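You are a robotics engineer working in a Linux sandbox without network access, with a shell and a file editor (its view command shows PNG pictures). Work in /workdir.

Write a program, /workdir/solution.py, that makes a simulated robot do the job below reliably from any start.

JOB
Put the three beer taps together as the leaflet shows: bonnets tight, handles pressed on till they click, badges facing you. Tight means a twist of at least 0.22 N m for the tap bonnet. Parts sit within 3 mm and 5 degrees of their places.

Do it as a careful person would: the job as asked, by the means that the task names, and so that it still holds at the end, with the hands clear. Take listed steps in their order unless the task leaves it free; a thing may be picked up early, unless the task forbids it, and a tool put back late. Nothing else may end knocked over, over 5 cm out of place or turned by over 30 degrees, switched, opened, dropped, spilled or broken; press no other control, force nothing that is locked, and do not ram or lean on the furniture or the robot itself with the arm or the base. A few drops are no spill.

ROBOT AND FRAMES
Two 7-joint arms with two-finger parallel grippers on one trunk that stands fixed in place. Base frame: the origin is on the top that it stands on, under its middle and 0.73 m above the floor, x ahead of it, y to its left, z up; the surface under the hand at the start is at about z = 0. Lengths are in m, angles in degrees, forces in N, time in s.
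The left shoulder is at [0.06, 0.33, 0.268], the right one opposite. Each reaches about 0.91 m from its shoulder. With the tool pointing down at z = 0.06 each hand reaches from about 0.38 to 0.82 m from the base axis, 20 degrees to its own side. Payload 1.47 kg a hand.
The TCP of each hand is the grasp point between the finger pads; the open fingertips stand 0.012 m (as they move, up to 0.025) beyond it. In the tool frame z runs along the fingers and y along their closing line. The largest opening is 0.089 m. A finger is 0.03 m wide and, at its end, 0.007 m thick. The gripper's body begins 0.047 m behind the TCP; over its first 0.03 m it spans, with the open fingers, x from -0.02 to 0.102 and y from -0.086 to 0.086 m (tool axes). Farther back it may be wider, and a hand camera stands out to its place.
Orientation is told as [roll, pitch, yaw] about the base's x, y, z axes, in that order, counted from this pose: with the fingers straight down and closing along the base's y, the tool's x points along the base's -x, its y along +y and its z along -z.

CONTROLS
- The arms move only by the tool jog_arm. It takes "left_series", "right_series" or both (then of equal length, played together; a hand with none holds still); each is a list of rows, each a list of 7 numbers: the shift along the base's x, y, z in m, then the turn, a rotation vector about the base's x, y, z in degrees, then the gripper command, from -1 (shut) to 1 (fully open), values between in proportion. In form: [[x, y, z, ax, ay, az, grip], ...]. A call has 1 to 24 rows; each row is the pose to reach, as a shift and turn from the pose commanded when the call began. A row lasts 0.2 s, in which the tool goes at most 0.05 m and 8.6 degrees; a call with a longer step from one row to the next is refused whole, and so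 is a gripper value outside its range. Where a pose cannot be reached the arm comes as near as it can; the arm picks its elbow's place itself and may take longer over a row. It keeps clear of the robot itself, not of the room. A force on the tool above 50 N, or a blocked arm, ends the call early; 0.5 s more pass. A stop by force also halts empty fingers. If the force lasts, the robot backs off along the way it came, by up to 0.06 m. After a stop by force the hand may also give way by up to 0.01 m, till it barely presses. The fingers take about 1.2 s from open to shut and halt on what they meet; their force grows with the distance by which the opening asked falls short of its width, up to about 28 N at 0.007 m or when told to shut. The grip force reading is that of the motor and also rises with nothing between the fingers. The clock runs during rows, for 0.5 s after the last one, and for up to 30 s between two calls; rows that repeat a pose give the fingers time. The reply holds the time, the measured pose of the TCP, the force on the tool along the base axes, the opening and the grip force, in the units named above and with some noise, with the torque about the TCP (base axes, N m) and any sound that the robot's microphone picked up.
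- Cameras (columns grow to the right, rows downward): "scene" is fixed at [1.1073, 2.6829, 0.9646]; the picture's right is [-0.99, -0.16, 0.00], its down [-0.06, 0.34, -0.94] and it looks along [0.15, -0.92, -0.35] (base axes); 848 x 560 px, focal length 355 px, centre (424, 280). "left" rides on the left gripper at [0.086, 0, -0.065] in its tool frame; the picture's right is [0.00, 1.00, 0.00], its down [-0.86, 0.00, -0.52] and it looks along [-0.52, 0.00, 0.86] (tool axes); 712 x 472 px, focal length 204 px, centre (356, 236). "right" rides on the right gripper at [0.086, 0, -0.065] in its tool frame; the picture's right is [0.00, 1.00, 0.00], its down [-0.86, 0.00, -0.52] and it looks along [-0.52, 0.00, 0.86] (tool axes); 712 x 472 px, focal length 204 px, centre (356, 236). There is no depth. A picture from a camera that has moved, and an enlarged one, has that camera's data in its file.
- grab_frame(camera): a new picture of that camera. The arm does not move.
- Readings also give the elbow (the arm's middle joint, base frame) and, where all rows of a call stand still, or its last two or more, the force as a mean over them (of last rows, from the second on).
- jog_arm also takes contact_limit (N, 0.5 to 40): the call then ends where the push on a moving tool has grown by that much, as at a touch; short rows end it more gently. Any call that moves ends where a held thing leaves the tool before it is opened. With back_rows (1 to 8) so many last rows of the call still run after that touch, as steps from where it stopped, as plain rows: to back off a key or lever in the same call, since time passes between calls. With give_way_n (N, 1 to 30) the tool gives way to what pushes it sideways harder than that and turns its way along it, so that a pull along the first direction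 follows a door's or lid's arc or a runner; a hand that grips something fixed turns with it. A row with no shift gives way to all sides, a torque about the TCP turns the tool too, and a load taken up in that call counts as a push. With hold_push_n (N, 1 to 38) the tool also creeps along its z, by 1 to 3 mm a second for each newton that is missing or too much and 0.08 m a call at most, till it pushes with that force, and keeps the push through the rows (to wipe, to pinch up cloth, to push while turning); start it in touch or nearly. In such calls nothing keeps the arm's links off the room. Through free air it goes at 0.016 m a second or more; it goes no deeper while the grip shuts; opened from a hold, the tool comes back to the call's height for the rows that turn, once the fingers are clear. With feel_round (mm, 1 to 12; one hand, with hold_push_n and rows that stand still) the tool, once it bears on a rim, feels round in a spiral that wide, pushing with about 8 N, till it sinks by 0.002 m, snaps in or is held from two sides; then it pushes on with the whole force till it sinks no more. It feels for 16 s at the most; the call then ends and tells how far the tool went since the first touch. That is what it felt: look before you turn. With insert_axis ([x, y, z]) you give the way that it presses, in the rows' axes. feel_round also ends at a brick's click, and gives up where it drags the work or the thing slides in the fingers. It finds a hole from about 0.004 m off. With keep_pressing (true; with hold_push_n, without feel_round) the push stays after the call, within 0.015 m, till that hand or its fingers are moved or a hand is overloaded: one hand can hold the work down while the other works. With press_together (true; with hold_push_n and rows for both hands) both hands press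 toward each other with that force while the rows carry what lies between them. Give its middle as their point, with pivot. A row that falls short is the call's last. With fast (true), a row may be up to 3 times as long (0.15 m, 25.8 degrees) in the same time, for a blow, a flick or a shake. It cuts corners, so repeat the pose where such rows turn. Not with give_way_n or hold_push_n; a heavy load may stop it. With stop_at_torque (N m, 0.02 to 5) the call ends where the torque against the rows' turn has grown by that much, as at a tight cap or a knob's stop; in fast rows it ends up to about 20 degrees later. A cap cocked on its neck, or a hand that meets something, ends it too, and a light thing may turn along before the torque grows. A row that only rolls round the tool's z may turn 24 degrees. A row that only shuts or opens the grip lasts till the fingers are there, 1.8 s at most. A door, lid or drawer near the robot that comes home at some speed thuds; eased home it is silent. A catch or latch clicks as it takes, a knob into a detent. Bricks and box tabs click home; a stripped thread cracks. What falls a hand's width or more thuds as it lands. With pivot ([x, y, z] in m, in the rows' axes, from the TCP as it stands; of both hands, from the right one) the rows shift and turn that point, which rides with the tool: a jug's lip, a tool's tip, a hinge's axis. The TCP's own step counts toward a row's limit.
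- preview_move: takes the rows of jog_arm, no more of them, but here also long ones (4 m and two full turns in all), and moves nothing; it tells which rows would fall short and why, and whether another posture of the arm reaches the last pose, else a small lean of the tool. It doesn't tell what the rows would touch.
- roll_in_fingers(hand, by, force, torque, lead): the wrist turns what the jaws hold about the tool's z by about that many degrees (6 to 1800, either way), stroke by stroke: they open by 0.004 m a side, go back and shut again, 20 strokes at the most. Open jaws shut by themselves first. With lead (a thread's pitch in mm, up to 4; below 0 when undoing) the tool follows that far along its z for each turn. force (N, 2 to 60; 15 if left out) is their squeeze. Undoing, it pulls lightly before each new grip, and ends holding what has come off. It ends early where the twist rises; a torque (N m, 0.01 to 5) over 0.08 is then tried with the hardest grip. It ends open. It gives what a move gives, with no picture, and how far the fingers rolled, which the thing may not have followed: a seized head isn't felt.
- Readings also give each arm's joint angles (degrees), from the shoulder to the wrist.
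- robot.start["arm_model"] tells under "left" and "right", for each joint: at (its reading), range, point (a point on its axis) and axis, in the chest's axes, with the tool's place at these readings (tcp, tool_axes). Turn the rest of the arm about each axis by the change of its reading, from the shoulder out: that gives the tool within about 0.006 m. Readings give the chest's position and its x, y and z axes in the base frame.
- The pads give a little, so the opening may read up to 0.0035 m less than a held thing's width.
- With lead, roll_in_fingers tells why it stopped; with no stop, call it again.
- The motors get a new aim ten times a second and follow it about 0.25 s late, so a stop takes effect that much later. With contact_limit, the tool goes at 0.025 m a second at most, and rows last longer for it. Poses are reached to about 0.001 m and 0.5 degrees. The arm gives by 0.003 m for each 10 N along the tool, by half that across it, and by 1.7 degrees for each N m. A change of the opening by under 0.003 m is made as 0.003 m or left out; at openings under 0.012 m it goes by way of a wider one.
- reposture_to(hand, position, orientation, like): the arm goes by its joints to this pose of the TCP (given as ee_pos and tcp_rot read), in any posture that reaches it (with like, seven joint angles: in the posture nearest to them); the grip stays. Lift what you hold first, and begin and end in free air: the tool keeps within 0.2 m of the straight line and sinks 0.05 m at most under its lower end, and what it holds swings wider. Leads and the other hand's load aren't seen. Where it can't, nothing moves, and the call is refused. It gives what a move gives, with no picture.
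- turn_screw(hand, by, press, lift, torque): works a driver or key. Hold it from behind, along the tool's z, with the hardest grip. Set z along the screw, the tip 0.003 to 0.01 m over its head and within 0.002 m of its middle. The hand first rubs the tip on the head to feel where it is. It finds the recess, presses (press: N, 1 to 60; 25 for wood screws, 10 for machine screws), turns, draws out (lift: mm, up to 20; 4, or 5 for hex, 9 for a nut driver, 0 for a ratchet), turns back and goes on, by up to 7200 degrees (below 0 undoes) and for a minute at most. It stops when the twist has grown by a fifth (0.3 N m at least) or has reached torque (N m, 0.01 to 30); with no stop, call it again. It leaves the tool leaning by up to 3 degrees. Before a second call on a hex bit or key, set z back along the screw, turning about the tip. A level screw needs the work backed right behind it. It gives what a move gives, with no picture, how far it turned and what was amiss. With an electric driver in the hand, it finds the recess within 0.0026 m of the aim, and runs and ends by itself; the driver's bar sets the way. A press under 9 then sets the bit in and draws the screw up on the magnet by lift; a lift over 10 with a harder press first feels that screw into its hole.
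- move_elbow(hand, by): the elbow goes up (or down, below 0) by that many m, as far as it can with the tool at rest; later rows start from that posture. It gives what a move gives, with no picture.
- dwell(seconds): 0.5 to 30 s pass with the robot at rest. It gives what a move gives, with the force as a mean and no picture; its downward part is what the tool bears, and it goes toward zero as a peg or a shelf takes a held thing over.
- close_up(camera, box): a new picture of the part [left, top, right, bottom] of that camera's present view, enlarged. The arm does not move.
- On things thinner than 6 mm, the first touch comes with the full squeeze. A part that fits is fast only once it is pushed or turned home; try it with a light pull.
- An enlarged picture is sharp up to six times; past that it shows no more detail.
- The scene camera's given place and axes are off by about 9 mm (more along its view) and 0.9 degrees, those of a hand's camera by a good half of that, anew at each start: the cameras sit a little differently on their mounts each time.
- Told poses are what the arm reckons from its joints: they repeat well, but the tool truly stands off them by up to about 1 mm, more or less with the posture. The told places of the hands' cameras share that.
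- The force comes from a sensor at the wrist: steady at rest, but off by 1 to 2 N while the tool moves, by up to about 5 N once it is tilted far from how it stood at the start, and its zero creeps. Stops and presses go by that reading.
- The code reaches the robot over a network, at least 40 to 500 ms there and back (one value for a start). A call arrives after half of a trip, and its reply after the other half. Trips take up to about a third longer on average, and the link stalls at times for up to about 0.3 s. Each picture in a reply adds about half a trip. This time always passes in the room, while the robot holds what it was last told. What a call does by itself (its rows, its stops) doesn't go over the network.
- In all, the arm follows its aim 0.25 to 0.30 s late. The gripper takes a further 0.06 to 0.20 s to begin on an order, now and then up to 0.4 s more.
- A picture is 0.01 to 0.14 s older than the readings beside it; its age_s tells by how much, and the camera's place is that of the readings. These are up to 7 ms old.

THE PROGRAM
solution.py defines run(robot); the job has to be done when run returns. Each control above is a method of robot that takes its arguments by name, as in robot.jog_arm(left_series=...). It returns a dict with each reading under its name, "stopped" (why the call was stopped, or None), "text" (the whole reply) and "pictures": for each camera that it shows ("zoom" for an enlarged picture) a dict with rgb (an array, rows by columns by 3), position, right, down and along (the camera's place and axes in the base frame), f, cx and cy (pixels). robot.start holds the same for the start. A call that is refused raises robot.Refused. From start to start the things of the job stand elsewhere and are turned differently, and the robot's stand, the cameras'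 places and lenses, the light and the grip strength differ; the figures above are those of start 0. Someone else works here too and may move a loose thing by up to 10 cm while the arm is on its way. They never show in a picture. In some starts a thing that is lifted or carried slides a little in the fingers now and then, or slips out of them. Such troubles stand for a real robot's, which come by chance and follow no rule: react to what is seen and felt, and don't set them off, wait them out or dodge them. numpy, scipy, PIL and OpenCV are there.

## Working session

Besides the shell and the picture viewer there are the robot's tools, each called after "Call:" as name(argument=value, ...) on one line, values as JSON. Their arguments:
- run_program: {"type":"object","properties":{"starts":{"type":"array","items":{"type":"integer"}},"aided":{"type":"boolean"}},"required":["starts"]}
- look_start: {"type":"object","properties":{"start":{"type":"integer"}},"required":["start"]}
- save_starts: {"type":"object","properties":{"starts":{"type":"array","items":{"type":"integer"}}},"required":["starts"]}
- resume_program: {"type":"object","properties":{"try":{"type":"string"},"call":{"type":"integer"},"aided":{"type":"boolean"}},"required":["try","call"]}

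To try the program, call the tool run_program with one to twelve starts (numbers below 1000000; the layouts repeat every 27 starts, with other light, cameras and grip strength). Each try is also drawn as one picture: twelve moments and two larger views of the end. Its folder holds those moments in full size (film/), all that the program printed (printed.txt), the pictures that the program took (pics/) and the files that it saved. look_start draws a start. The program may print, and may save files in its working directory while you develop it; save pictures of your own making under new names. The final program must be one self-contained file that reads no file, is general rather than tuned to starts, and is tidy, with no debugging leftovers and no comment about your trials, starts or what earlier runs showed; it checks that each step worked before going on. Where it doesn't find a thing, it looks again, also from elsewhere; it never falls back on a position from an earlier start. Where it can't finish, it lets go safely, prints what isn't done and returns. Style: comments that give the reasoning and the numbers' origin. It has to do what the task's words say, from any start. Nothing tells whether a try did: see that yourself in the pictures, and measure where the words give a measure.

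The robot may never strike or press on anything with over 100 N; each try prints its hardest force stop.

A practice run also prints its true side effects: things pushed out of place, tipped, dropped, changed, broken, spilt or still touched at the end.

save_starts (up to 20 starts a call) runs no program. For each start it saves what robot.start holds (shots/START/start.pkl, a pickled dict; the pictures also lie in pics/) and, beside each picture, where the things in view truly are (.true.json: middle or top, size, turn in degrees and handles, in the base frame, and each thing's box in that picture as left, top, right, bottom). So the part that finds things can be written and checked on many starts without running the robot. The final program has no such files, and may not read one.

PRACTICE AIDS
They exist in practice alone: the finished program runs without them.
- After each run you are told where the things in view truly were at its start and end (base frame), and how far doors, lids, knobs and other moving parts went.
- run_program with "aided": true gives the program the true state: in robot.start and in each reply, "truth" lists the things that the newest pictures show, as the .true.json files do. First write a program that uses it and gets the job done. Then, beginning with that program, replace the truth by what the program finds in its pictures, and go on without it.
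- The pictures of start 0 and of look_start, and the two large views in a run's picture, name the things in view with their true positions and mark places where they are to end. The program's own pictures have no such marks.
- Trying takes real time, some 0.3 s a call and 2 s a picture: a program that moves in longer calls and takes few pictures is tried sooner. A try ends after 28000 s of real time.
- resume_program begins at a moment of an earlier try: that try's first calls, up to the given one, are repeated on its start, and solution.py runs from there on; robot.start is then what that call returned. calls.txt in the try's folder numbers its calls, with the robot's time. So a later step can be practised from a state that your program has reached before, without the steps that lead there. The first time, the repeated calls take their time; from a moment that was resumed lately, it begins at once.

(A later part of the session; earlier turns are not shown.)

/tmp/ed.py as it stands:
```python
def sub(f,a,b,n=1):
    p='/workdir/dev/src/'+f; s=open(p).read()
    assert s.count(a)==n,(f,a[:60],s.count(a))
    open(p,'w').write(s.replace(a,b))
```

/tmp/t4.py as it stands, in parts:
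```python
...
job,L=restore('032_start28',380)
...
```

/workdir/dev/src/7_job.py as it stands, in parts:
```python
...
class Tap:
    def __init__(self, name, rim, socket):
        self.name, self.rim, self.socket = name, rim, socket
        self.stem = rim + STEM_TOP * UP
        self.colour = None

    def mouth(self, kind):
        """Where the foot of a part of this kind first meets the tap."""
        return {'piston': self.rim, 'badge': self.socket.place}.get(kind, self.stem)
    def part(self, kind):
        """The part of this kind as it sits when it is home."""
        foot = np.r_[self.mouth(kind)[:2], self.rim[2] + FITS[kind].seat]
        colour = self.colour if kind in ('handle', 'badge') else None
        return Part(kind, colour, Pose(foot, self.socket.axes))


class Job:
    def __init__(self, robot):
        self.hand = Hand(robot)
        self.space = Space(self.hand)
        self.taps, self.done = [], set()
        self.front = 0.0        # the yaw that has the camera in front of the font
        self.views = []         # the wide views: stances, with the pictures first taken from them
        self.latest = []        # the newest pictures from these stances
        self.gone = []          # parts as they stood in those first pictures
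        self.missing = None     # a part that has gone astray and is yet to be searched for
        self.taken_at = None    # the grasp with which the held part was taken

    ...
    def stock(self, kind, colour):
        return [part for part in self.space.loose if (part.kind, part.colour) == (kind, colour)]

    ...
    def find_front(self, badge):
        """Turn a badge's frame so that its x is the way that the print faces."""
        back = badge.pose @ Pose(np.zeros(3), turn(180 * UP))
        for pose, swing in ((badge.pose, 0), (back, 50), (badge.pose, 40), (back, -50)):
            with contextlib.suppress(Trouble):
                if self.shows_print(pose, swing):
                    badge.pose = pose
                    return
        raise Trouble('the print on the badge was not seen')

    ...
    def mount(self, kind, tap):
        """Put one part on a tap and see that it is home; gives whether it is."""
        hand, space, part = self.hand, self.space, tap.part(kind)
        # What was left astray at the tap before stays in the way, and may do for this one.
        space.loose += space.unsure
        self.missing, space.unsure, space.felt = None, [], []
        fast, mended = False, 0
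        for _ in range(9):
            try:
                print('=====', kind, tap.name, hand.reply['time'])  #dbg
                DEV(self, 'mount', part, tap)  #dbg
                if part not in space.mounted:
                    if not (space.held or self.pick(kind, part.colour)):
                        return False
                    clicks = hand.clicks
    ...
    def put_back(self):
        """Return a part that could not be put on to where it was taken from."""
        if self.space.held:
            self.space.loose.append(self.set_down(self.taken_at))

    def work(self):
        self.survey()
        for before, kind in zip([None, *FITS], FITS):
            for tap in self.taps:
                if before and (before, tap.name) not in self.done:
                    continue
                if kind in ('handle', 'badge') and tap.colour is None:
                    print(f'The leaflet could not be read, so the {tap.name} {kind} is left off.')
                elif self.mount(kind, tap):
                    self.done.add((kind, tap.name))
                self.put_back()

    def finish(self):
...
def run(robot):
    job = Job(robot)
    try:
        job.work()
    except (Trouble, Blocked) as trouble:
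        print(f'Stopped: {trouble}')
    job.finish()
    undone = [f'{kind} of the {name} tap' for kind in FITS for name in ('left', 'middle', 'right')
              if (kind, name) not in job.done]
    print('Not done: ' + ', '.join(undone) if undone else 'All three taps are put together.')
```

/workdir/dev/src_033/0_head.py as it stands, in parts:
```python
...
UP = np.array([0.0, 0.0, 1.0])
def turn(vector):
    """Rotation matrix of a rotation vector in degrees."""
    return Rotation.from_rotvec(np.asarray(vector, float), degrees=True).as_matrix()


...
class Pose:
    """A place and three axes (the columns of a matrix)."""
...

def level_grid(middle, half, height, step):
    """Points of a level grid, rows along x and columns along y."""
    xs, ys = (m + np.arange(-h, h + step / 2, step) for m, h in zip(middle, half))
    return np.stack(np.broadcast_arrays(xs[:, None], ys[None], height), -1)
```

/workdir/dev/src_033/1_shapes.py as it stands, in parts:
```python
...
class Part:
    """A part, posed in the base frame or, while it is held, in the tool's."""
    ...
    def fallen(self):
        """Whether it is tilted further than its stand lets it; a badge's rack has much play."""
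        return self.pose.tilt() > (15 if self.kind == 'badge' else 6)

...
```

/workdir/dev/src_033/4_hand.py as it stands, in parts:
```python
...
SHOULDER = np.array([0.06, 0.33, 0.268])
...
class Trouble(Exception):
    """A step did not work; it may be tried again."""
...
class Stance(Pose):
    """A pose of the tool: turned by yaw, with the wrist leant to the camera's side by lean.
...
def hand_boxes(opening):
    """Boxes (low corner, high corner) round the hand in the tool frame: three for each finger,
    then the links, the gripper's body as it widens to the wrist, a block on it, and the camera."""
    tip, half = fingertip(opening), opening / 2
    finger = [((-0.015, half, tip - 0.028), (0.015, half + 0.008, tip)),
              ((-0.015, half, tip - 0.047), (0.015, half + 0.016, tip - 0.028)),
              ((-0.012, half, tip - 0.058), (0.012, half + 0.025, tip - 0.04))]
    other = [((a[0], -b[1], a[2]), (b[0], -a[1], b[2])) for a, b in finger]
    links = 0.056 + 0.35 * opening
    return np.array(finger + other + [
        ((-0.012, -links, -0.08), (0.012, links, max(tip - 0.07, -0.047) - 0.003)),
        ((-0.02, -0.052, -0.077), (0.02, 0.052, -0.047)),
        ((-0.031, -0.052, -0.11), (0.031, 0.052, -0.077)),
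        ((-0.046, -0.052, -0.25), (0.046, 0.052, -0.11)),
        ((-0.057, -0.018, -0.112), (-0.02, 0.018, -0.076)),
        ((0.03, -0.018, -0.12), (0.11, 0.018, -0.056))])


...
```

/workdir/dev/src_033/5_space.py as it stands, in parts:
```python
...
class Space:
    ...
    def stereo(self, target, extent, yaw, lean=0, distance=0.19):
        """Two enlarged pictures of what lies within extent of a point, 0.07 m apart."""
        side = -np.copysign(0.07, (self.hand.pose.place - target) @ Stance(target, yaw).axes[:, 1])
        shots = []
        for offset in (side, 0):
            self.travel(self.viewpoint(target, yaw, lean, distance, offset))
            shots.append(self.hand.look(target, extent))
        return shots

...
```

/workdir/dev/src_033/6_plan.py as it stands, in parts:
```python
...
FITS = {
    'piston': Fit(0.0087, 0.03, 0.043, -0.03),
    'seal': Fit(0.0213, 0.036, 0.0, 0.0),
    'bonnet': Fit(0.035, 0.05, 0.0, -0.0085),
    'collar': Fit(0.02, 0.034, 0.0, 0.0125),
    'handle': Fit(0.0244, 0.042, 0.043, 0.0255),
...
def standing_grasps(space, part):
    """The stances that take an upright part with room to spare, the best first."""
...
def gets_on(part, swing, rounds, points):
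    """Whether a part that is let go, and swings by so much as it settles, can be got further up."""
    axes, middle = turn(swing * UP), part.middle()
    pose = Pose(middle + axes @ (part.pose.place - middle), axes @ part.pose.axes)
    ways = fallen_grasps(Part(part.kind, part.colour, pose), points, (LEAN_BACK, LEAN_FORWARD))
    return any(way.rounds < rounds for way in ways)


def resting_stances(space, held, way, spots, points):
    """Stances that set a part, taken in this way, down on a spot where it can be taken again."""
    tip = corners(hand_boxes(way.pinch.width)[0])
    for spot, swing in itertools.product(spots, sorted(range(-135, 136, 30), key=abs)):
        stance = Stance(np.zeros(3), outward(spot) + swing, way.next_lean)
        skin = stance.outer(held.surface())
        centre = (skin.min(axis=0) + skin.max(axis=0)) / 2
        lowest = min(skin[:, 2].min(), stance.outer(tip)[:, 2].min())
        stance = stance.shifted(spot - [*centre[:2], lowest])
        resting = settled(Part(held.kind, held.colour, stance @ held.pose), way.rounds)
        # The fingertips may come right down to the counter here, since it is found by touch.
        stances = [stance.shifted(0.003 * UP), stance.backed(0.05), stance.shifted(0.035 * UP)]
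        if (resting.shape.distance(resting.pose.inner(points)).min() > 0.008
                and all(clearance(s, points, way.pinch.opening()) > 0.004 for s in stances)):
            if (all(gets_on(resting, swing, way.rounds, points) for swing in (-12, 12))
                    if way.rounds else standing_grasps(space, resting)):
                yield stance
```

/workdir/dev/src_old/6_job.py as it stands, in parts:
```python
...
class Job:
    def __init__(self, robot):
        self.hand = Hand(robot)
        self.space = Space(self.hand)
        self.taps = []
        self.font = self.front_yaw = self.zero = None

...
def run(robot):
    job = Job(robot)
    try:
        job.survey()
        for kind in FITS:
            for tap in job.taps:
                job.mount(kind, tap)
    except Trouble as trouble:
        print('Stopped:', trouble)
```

```bash
cd /workdir; cat > /tmp/e35.py <<'E'
exec(open('/tmp/ed.py').read())
J='7_job.py'; H='4_hand.py'; S='5_space.py'; P='6_plan.py'
sub(H,"((-0.02, -0.052, -0.077), (0.02, 0.052, -0.047)),\n        ((-0.031, -0.052, -0.11), (0.031, 0.052, -0.077)),","((-0.02, -0.052, -0.077), (0.038, 0.052, -0.047)),\n        ((-0.031, -0.052, -0.11), (0.038, 0.052, -0.077)),")
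sub(S,"""        side = -np.copysign(0.07, (self.hand.pose.place - target) @ Stance(target, yaw).axes[:, 1])
""","""        # The side away from the shoulder, which takes the elbow away from the wall.
        side = np.copysign(0.07, (SHOULDER - target) @ Stance(target, yaw).axes[:, 1])
""")
sub(P,"""            if (all(gets_on(resting, swing, way.rounds, points) for swing in (-12, 12))
                    if way.rounds else standing_grasps(space, resting)):
""","""            # A badge must be graspable whichever of its faces turns out to bear the print.
            reverse = Part(held.kind, held.colour, resting.pose @ HALF_TURN)
            if (all(gets_on(resting, swing, way.rounds, points) for swing in (-12, 12))
                    if way.rounds else all(standing_grasps(space, p) for p in (resting, reverse))):
""")
sub('0_head.py','''def level_grid(''','''HALF_TURN = Pose(np.zeros(3), turn(180 * UP))


def level_grid(''')
sub(J,"back = badge.pose @ Pose(np.zeros(3), turn(180 * UP))","back = badge.pose @ HALF_TURN")
sub(J,"""        self.missing, space.unsure, space.felt = None, [], []
""","""        space.unsure = [other for other in self.stock(kind, part.colour) if other.fallen()][:1]
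        # It is looked at anew, since what it leant on may have gone.
        space.loose = [other for other in space.loose if other not in space.unsure]
        self.missing, space.felt = next(iter(space.unsure), None), []
""")
sub(J,"""        for before, kind in zip([None, *FITS], FITS):
            for tap in self.taps:
                if before and (before, tap.name) not in self.done:
                    continue
                if kind in ('handle', 'badge') and tap.colour is None:
                    print(f'The leaflet could not be read, so the {tap.name} {kind} is left off.')
                elif self.mount(kind, tap):
                    self.done.add((kind, tap.name))
                self.put_back()
""","""        # A handle or a badge that cannot be got at may come free as the others are put on.
        for kind in [*FITS, 'handle', 'badge']:
            if kind == 'handle' and self.taps[0].colour is None:
                raise Trouble('the colours could not be read from the leaflet')
            for tap in self.taps:
                if tap.to_do[:1] == [kind]:
                    if self.mount(kind, tap):
                        tap.to_do.remove(kind)
                    self.put_back()
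""")
sub(J,"""        self.colour = None

""","""        self.colour = None
        self.to_do = list(FITS)

""")
sub(J,"self.taps, self.done = [], set()","self.taps = []")
sub(J,"""    undone = [f'{kind} of the {name} tap' for kind in FITS for name in ('left', 'middle', 'right')
              if (kind, name) not in job.done]
    print('Not done: ' + ', '.join(undone) if undone else 'All three taps are put together.')""","""    for tap in job.taps:
        if tap.to_do:
            print(f'Not done on the {tap.name} tap: {", ".join(tap.to_do)}.')
    if len(job.taps) < 3:
        print('Not done: no part has been put on.')
    elif not any(tap.to_do for tap in job.taps):
        print('All three taps are put together.')""")
E
python3 /tmp/e35.py; (timeout 550 python3 dev/dry.py 0 2 4 6 8 10 12 14 16 18 > /tmp/d0.txt 2>&1 & timeout 550 python3 dev/dry.py 1 3 5 7 9 11 13 15 17 19 > /tmp/d1.txt 2>&1; wait); grep -c "" /tmp/d0.txt /tmp/d1.txt; grep -o '!!![^]]*' /tmp/d0.txt /tmp/d1.txt | cut -c1-200; cat /tmp/d0.txt /tmp/d1.txt | grep -o " c[0-9]* " | sort | uniq -c | sort -k2.2n | head; python3 /tmp/t4.py; sed -n '/def mount(self/,/^def run/p' dev/src/7_job.py
```

```text
/tmp/d0.txt:11
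/tmp/d1.txt:11
      1  c16 
      1  c24 
      1  c25 
      1  c29 
      1  c39 
      1  c40 
      1  c43 
      2  c18 
      2  c26 
      2  c27 
badge purple -89.89871525913597 0.0 [0.398 0.876 0.085] -166.75948008481276 11.55455231666565
[0.398 0.876 0.   ] 0.0
badge teal -89.93075195064786 0.0 [0.396 0.92  0.085] -164.66114620198942 11.496007204055786
[0.396 0.92  0.   ] 0.0
seal None -3.9180915199780486 -40.0 [0.381 0.824 0.032] -77.72359497313761 7.2565696239471436
    def mount(self, kind, tap):
        """Put one part on a tap and see that it is home; gives whether it is."""
        hand, space, part = self.hand, self.space, tap.part(kind)
        # What was left astray at the tap before stays in the way, and may do for this one.
        space.loose += space.unsure
        space.unsure = [other for other in self.stock(kind, part.colour) if other.fallen()][:1]
        # It is looked at anew, since what it leant on may have gone.
        space.loose = [other for other in space.loose if other not in space.unsure]
        self.missing, space.felt = next(iter(space.unsure), None), []
        fast, mended = False, 0
        for _ in range(9):
            try:
                print('=====', kind, tap.name, hand.reply['time'])  #dbg
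                DEV(self, 'mount', part, tap)  #dbg
                if part not in space.mounted:
                    if not (space.held or self.pick(kind, part.colour)):
                        return False
                    clicks = hand.clicks
                    self.place(tap, part)
                    fast = self.screw(tap) if kind == 'bonnet' else (
                        kind != 'handle' or hand.clicks > clicks)
                    self.rise(tap, part)
                seen = self.inspect(tap, part)
                if seen is None:
                    space.mounted.remove(part)
                    self.missing = part
                    continue
                # The job allows 3 mm and 5 degrees. The first look leaves a millimetre for its
                # own error; what has been put right once need only be within the limits.
                off = norm(seen.outer(part.shape.height / 2 * UP) - part.middle())
                proud = seen.place[2] - part.pose.place[2]
                if fast and (off < 0.003 and seen.tilt() < 4.5 if mended or kind == 'bonnet'
                             else proud < 0.002 and seen.tilt() < 2):
                    return kind != 'badge' or any(self.shows_print(seen, s) for s in (35, -35))
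                if mended == 3:
                    return False
                mended += 1
                fast = self.put_right(tap, part, seen)
                self.rise(tap, part)
            except Trouble as trouble:
                print(f'{kind} of the {tap.name} tap: {trouble}')
                DEV(self, 'trouble', part)  #dbg
                self.regroup(part)
        return False

    # ---- the whole ----

    def put_back(self):
        """Return a part that could not be put on to where it was taken from."""
        if self.space.held:
            self.space.loose.append(self.set_down(self.taken_at))

    def work(self):
        self.survey()
        # A handle or a badge that cannot be got at may come free as the others are put on.
        for kind in [*FITS, 'handle', 'badge']:
            if kind == 'handle' and self.taps[0].colour is None:
                raise Trouble('the colours could not be read from the leaflet')
            for tap in self.taps:
                if tap.to_do[:1] == [kind]:
                    if self.mount(kind, tap):
                        tap.to_do.remove(kind)
                    self.put_back()

    def finish(self):
        """Leave the hand empty and well above the work."""
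        hand = self.hand
        with contextlib.suppress(Trouble, Blocked):
            self.put_back()
        with contextlib.suppress(Trouble, Blocked):
            if self.space.held:
                # There is no way back, so it is let go on whatever is right under it.
                self.let_go(0.0)
            hand.grip(min(max(hand.opening, hand.width + PLAY), FULL_OPENING))
            hand.go(hand.stance.shifted(max(0.32 - hand.pose.place[2], 0) * UP))


def run(robot):
```

```bash
cd /workdir && wc -l dev/src/*.py && cat dev/build.py && cat dev/src/0_head.py dev/src/1_shapes.py
```

```text
    95 dev/src/0_head.py
   191 dev/src/1_shapes.py
   209 dev/src/2_vision.py
   347 dev/src/3_find.py
   308 dev/src/4_hand.py
   178 dev/src/5_space.py
   270 dev/src/6_plan.py
   740 dev/src/7_job.py
  2338 total
import sys,glob
src=''.join(open(f).read() for f in sorted(glob.glob('/workdir/dev/src/*.py')))
if 'final' in sys.argv:
    src=''.join(l for l in src.splitlines(True) if not l.rstrip().endswith('#dbg'))
else:
    src+=open('/workdir/dev/devtail.py').read()
    for a in sys.argv[1:]: src+=open(a).read()
compile(src,'solution.py','exec'); open('/workdir/solution.py','w').write(src); print(len(src.splitlines()),'lines')
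"""Put the three beer taps together with the left arm, as the leaflet shows.

The hand camera is first calibrated on the scene itself. The font, the loose parts and the
leaflet's colours are then found in its pictures, and the parts go on in the leaflet's order:
pistons, seals, bonnets, collars, handles, badges. Each part is measured from close by before it
is taken, is guided home by force, and is looked at again once the fingers are off it. A part that
has gone from its place or out of the fingers is searched for and, if need be, stood up again.

Lengths are in m, angles in degrees and forces in N. Sizes of the parts and of the font were
measured on them in enlarged pictures; those of the robot come from its description and its
arm_model.
"""
import collections
import contextlib
import copy
import functools
import itertools

import cv2
import numpy as np
from scipy.optimize import least_squares
from scipy.spatial.transform import Rotation


# ------------------------------------------------------------------------------------------------
# Geometry
# ------------------------------------------------------------------------------------------------

UP = np.array([0.0, 0.0, 1.0])


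def turn(vector):
    """Rotation matrix of a rotation vector in degrees."""
    return Rotation.from_rotvec(np.asarray(vector, float), degrees=True).as_matrix()


def turn_between(start, end):
    """Rotation vector in degrees that takes the axes start to the axes end."""
    return Rotation.from_matrix(end @ start.T).as_rotvec(degrees=True)


def unit(v):
    return v / np.maximum(np.linalg.norm(v, axis=-1, keepdims=True), 1e-12)


def norm(v):
    return float(np.linalg.norm(v))


def heading(v):
    """The angle of a vector about the vertical, from the base's x."""
    return float(np.degrees(np.arctan2(v[1], v[0])))


def wrapped(angle, near=0.0):
    """The same angle, within half a turn of another."""
    return (angle - near + 180) % 360 - 180 + near


class Pose:
    """A place and three axes (the columns of a matrix)."""

    def __init__(self, place, axes=np.eye(3)):
        self.place = np.array(place, float)
        self.axes = np.array(axes, float)

    def outer(self, points):
        """Points of this frame, told in the frame around it."""
        return np.asarray(points, float) @ self.axes.T + self.place

    def inner(self, points):
        """Points of the frame around it, told in this frame."""
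        return (np.asarray(points, float) - self.place) @ self.axes

    def __matmul__(self, other):
        return Pose(self.outer(other.place), self.axes @ other.axes)

    def inverse(self):
        return Pose(self.inner(np.zeros(3)), self.axes.T)

    def shifted(self, shift):
        return Pose(self.place + shift, self.axes)

    def tilt(self):
        """The angle of the z axis from the vertical."""
        return float(np.degrees(np.arccos(np.clip(self.axes[2, 2], -1, 1))))


HALF_TURN = Pose(np.zeros(3), turn(180 * UP))


def level_grid(middle, half, height, step):
    """Points of a level grid, rows along x and columns along y."""
    xs, ys = (m + np.arange(-h, h + step / 2, step) for m, h in zip(middle, half))
    return np.stack(np.broadcast_arrays(xs[:, None], ys[None], height), -1)


def circle(radius, height, count):
    """Points and tangents of a circle about z."""
    angle = np.linspace(0, 2 * np.pi, count, endpoint=False)
    cos, sin = np.cos(angle), np.sin(angle)
    return np.c_[radius * cos, radius * sin, np.full(count, height)], np.c_[-sin, cos, 0 * sin]


def line(start, end, count):
    """Points and tangents of a straight edge, without its corners."""
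    start, end = np.array(start, float), np.array(end, float)
    share = np.linspace(0.12, 0.88, count)[:, None]
    return start + share * (end - start), np.tile(unit(end - start), (count, 1))


def joined(curves):
    return np.vstack([c[0] for c in curves]), np.vstack([c[1] for c in curves])


# ------------------------------------------------------------------------------------------------
# The things of the job. A part's frame has its origin under its foot and z along its axis.
# ------------------------------------------------------------------------------------------------

class Turned:
    """A turned part, given by its outline as (radius, height) and by what shows as edges.

    circles are crisp from all round, brims are rounded and show only against the background,
    under lists circles seen only from below, sides the heights between which the flank shows,
    and bore the radius and depth of a hollow in the foot.
    """

    def __init__(self, outline, circles, brims=(), under=(), sides=(), bore=(0, 0)):
        self.radii, self.heights = np.array(outline, float).T
        self.height, self.radius = self.heights[-1], self.radii.max()
        self.circles, self.brims, self.under = (
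            [circle(r, z, int(24 + 2400 * r)) for r, z in group]
            for group in (circles, brims, under))
        self.sides, self.bore = sides, bore

    def distance(self, points):
        """About how far points are outside the outline; below 0 within it."""
        z = points[..., 2]
        beside = np.hypot(points[..., 0], points[..., 1]) - np.interp(z, self.heights, self.radii)
        return np.maximum(beside, np.maximum(self.heights[0] - z, z - self.height))

    def contains(self, points):
        radius, z = np.hypot(points[..., 0], points[..., 1]), points[..., 2]
        hollow = (radius < self.bore[0]) & (z < self.bore[1])
        return (self.distance(points) < -1e-5) & ~hollow

    def skin(self):
        """Points on the skin, closer together than a finger is thick, for keeping clear of it."""
        heights = np.linspace(0, self.height, int(2 + self.height / 0.008))
        radii = np.interp(heights, self.heights, self.radii)
        return np.vstack([circle(r, z, 16)[0] for r, z in zip(radii, heights)])

    def curves(self, eye):
        curves = self.circles + self.under * bool(eye[2] < 0)
        for points, tangents in self.brims:
            far = ((eye - points)[:, :2] * points[:, :2]).sum(axis=1) < 0
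            outline = far == (eye[2] > points[0, 2])
            curves.append((points[outline], tangents[outline]))
        away, bearing = np.hypot(eye[0], eye[1]), np.arctan2(eye[1], eye[0])
        for low, high in self.sides:
            # A cone's outline lies where its tangent plane passes through the eye.
            r0, r1 = np.interp([low, high], self.heights, self.radii)
            reach = r0 + (r1 - r0) / (high - low) * (eye[2] - low)
            if abs(reach) < away:
                for angle in bearing + np.array([-1, 1]) * np.arccos(reach / away):
                    out = np.array([np.cos(angle), np.sin(angle), 0])
                    curves.append(line(r0 * out + low * UP, r1 * out + high * UP,
                                       int(4 + 500 * (high - low))))
        return joined(curves)

    def edges(self, eye):
        """Points and tangents of the edges seen from eye, all in the part's own frame."""
        points, tangents = self.curves(eye)
        steps = np.geomspace(0.0003, 0.1, 40)[:, None]
        sight = points[:, None] + steps * unit(eye - points)[:, None]
        seen = ~self.contains(sight).any(axis=1)
        return points[seen], tangents[seen]


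class Badge(Turned):
    """A disc on a flat tab; x is the way that the print faces. In a slot the tab does not show."""

    def __init__(self, tab_shows):
        self.height, self.radius, self.middle = 0.079, 0.03, 0.049
        rims = [circle(0.0297, x, 64) for x in (-0.0037, 0.0037)]
        self.circles = [(p[:, [2, 0, 1]] + self.middle * UP, t[:, [2, 0, 1]]) for p, t in rims]
        ends = [(-0.01, 0.02), (-0.01, 0), (0.01, 0), (0.01, 0.02)]
        tab = [line((x, *a), (x, *b), 10) for x in (-0.003, 0.003) for a, b in zip(ends, ends[1:])]
        self.skin = np.vstack([points[::2] for points, _ in self.circles]
                              + [points[::3] for points, _ in tab])
        self.circles += tab * tab_shows

    def distance(self, points):
        x, y, z = np.moveaxis(points, -1, 0)
        disc = np.maximum(np.hypot(y, z - self.middle) - self.radius, abs(x) - 0.004)
        tab = np.max([abs(x) - 0.0033, abs(y) - 0.0103, -z - 0.0003, z - self.middle], axis=0)
        return np.minimum(disc, tab)

    def contains(self, points):
        # The edges are drawn 0.3 mm inside the outline, as they are rounded.
        return self.distance(points) < -0.0004

    def curves(self, eye):
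        curves = list(self.circles)
        away = np.hypot(eye[1], eye[2] - self.middle)
        bearing = np.arctan2(eye[2] - self.middle, eye[1])
        for angle in bearing + np.array([-1, 1]) * np.arccos(min(1, self.radius / away)):
            y, z = self.radius * np.cos(angle), self.middle + self.radius * np.sin(angle)
            curves.append(line([-0.003, y, z], [0.003, y, z], 10))
        return joined(curves)


class Socket:
    """The top of a badge's socket: its slot and its outer edge, in the plane z = 0."""

    def __init__(self):
        curves = []
        for x, y in ((0.0037, 0.0107), (0.0075, 0.0157)):
            ends = [(-x, -y, 0), (x, -y, 0), (x, y, 0), (-x, y, 0), (-x, -y, 0)]
            curves += [line(a, b, 12) for a, b in zip(ends, ends[1:])]
        self.curves = joined(curves)

    def edges(self, _eye):
        return self.curves


SHAPES = {
    'piston': Turned([(0.008, 0), (0.008, 0.0294), (0.0045, 0.03), (0.0045, 0.075),
                      (0.0033, 0.077)],
                     circles=[(0.008, 0.0083), (0.008, 0.0199), (0.008, 0.0223), (0.0033, 0.077)],
                     brims=[(0.0081, 0.0294)], under=[(0.0074, 0)],
                     sides=[(0.01, 0.0294), (0.034, 0.075)]),
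    'seal': Turned([(0.0109, 0), (0.0109, 0.0085), (0.0104, 0.009)],
                   circles=[(0.011, 0.0004), (0.005, 0.009)], brims=[(0.0109, 0.0085)],
                   under=[(0.005, 0)], sides=[(0, 0.0085)]),
    # The bonnet's flank mirrors what is round it, so only its end faces give edges.
    'bonnet': Turned([(0.0174, 0), (0.0174, 0.0204), (0.0168, 0.021)],
                     circles=[(0.0174, 0.0204), (0.0053, 0.021)],
                     under=[(0.0174, 0), (0.0148, 0), (0.0053, 0.018)], bore=(0.0149, 0.0181)),
    'collar': Turned([(0.01, 0), (0.01, 0.0113), (0.0093, 0.012)],
                     circles=[(0.01, 0.0005), (0.005, 0.012)], brims=[(0.01, 0.0113)],
                     under=[(0.005, 0)], sides=[(0, 0.0113)]),
    'handle': Turned([(0.0087, 0), (0.0089, 0.021), (0.0101, 0.04), (0.0118, 0.06),
                      (0.0125, 0.075), (0.0123, 0.079), (0.009, 0.082)],
                     circles=[(0.0087, 0)], brims=[(0.0123, 0.079)],
                     sides=[(0, 0.021), (0.021, 0.04), (0.04, 0.06), (0.06, 0.075)]),
    'badge': Badge(tab_shows=False),
    'whole badge': Badge(tab_shows=True),
    # Marks to aim at, each with its origin on its top: a piston's stem, a tap's rim, a socket.
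    'stem': Turned([(0.0045, -0.022), (0.0045, -0.002), (0.0033, 0)], circles=[(0.0033, 0)],
                   sides=[(-0.012, -0.002)]),
    'rim': Turned([(0.0134, -0.001), (0.0134, 0)], circles=[(0.0134, 0), (0.0084, 0)]),
    'socket': Socket(),
}

# The font's frame has its origin on the counter under the middle tap and x out of its front.
BOARD = 0.008                           # thickness of the boards that the parts stand on
TRAY = 0.016                            # top of the drip tray
RIM = 0.106                             # height of the taps' open rims
PITCH = 0.09                            # from tap to tap
SOCKET_BACK, SOCKET_TOP = 0.07, 0.117   # a badge's socket: behind its tap, above the counter
STEM_TOP = 0.047                        # a seated piston's end above the rim
COLOURS = ('teal', 'orange', 'purple')


class Part:
    """A part, posed in the base frame or, while it is held, in the tool's."""

    def __init__(self, kind, colour, pose):
        self.kind, self.colour, self.pose = kind, colour, pose
        self.shape = SHAPES[kind]

    def middle(self):
        return self.pose.outer(self.shape.height / 2 * UP)

    def fallen(self):
        """Whether it is tilted further than its stand lets it; a badge's rack has much play."""
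        return self.pose.tilt() > (15 if self.kind == 'badge' else 6)

    def extent(self):
        """Half the size of a picture, round the middle, that takes in the part."""
        return max(0.45 * self.shape.height, self.shape.radius) + 0.012

    def surface(self):
        return self.pose.outer(self.shape.skin)
```

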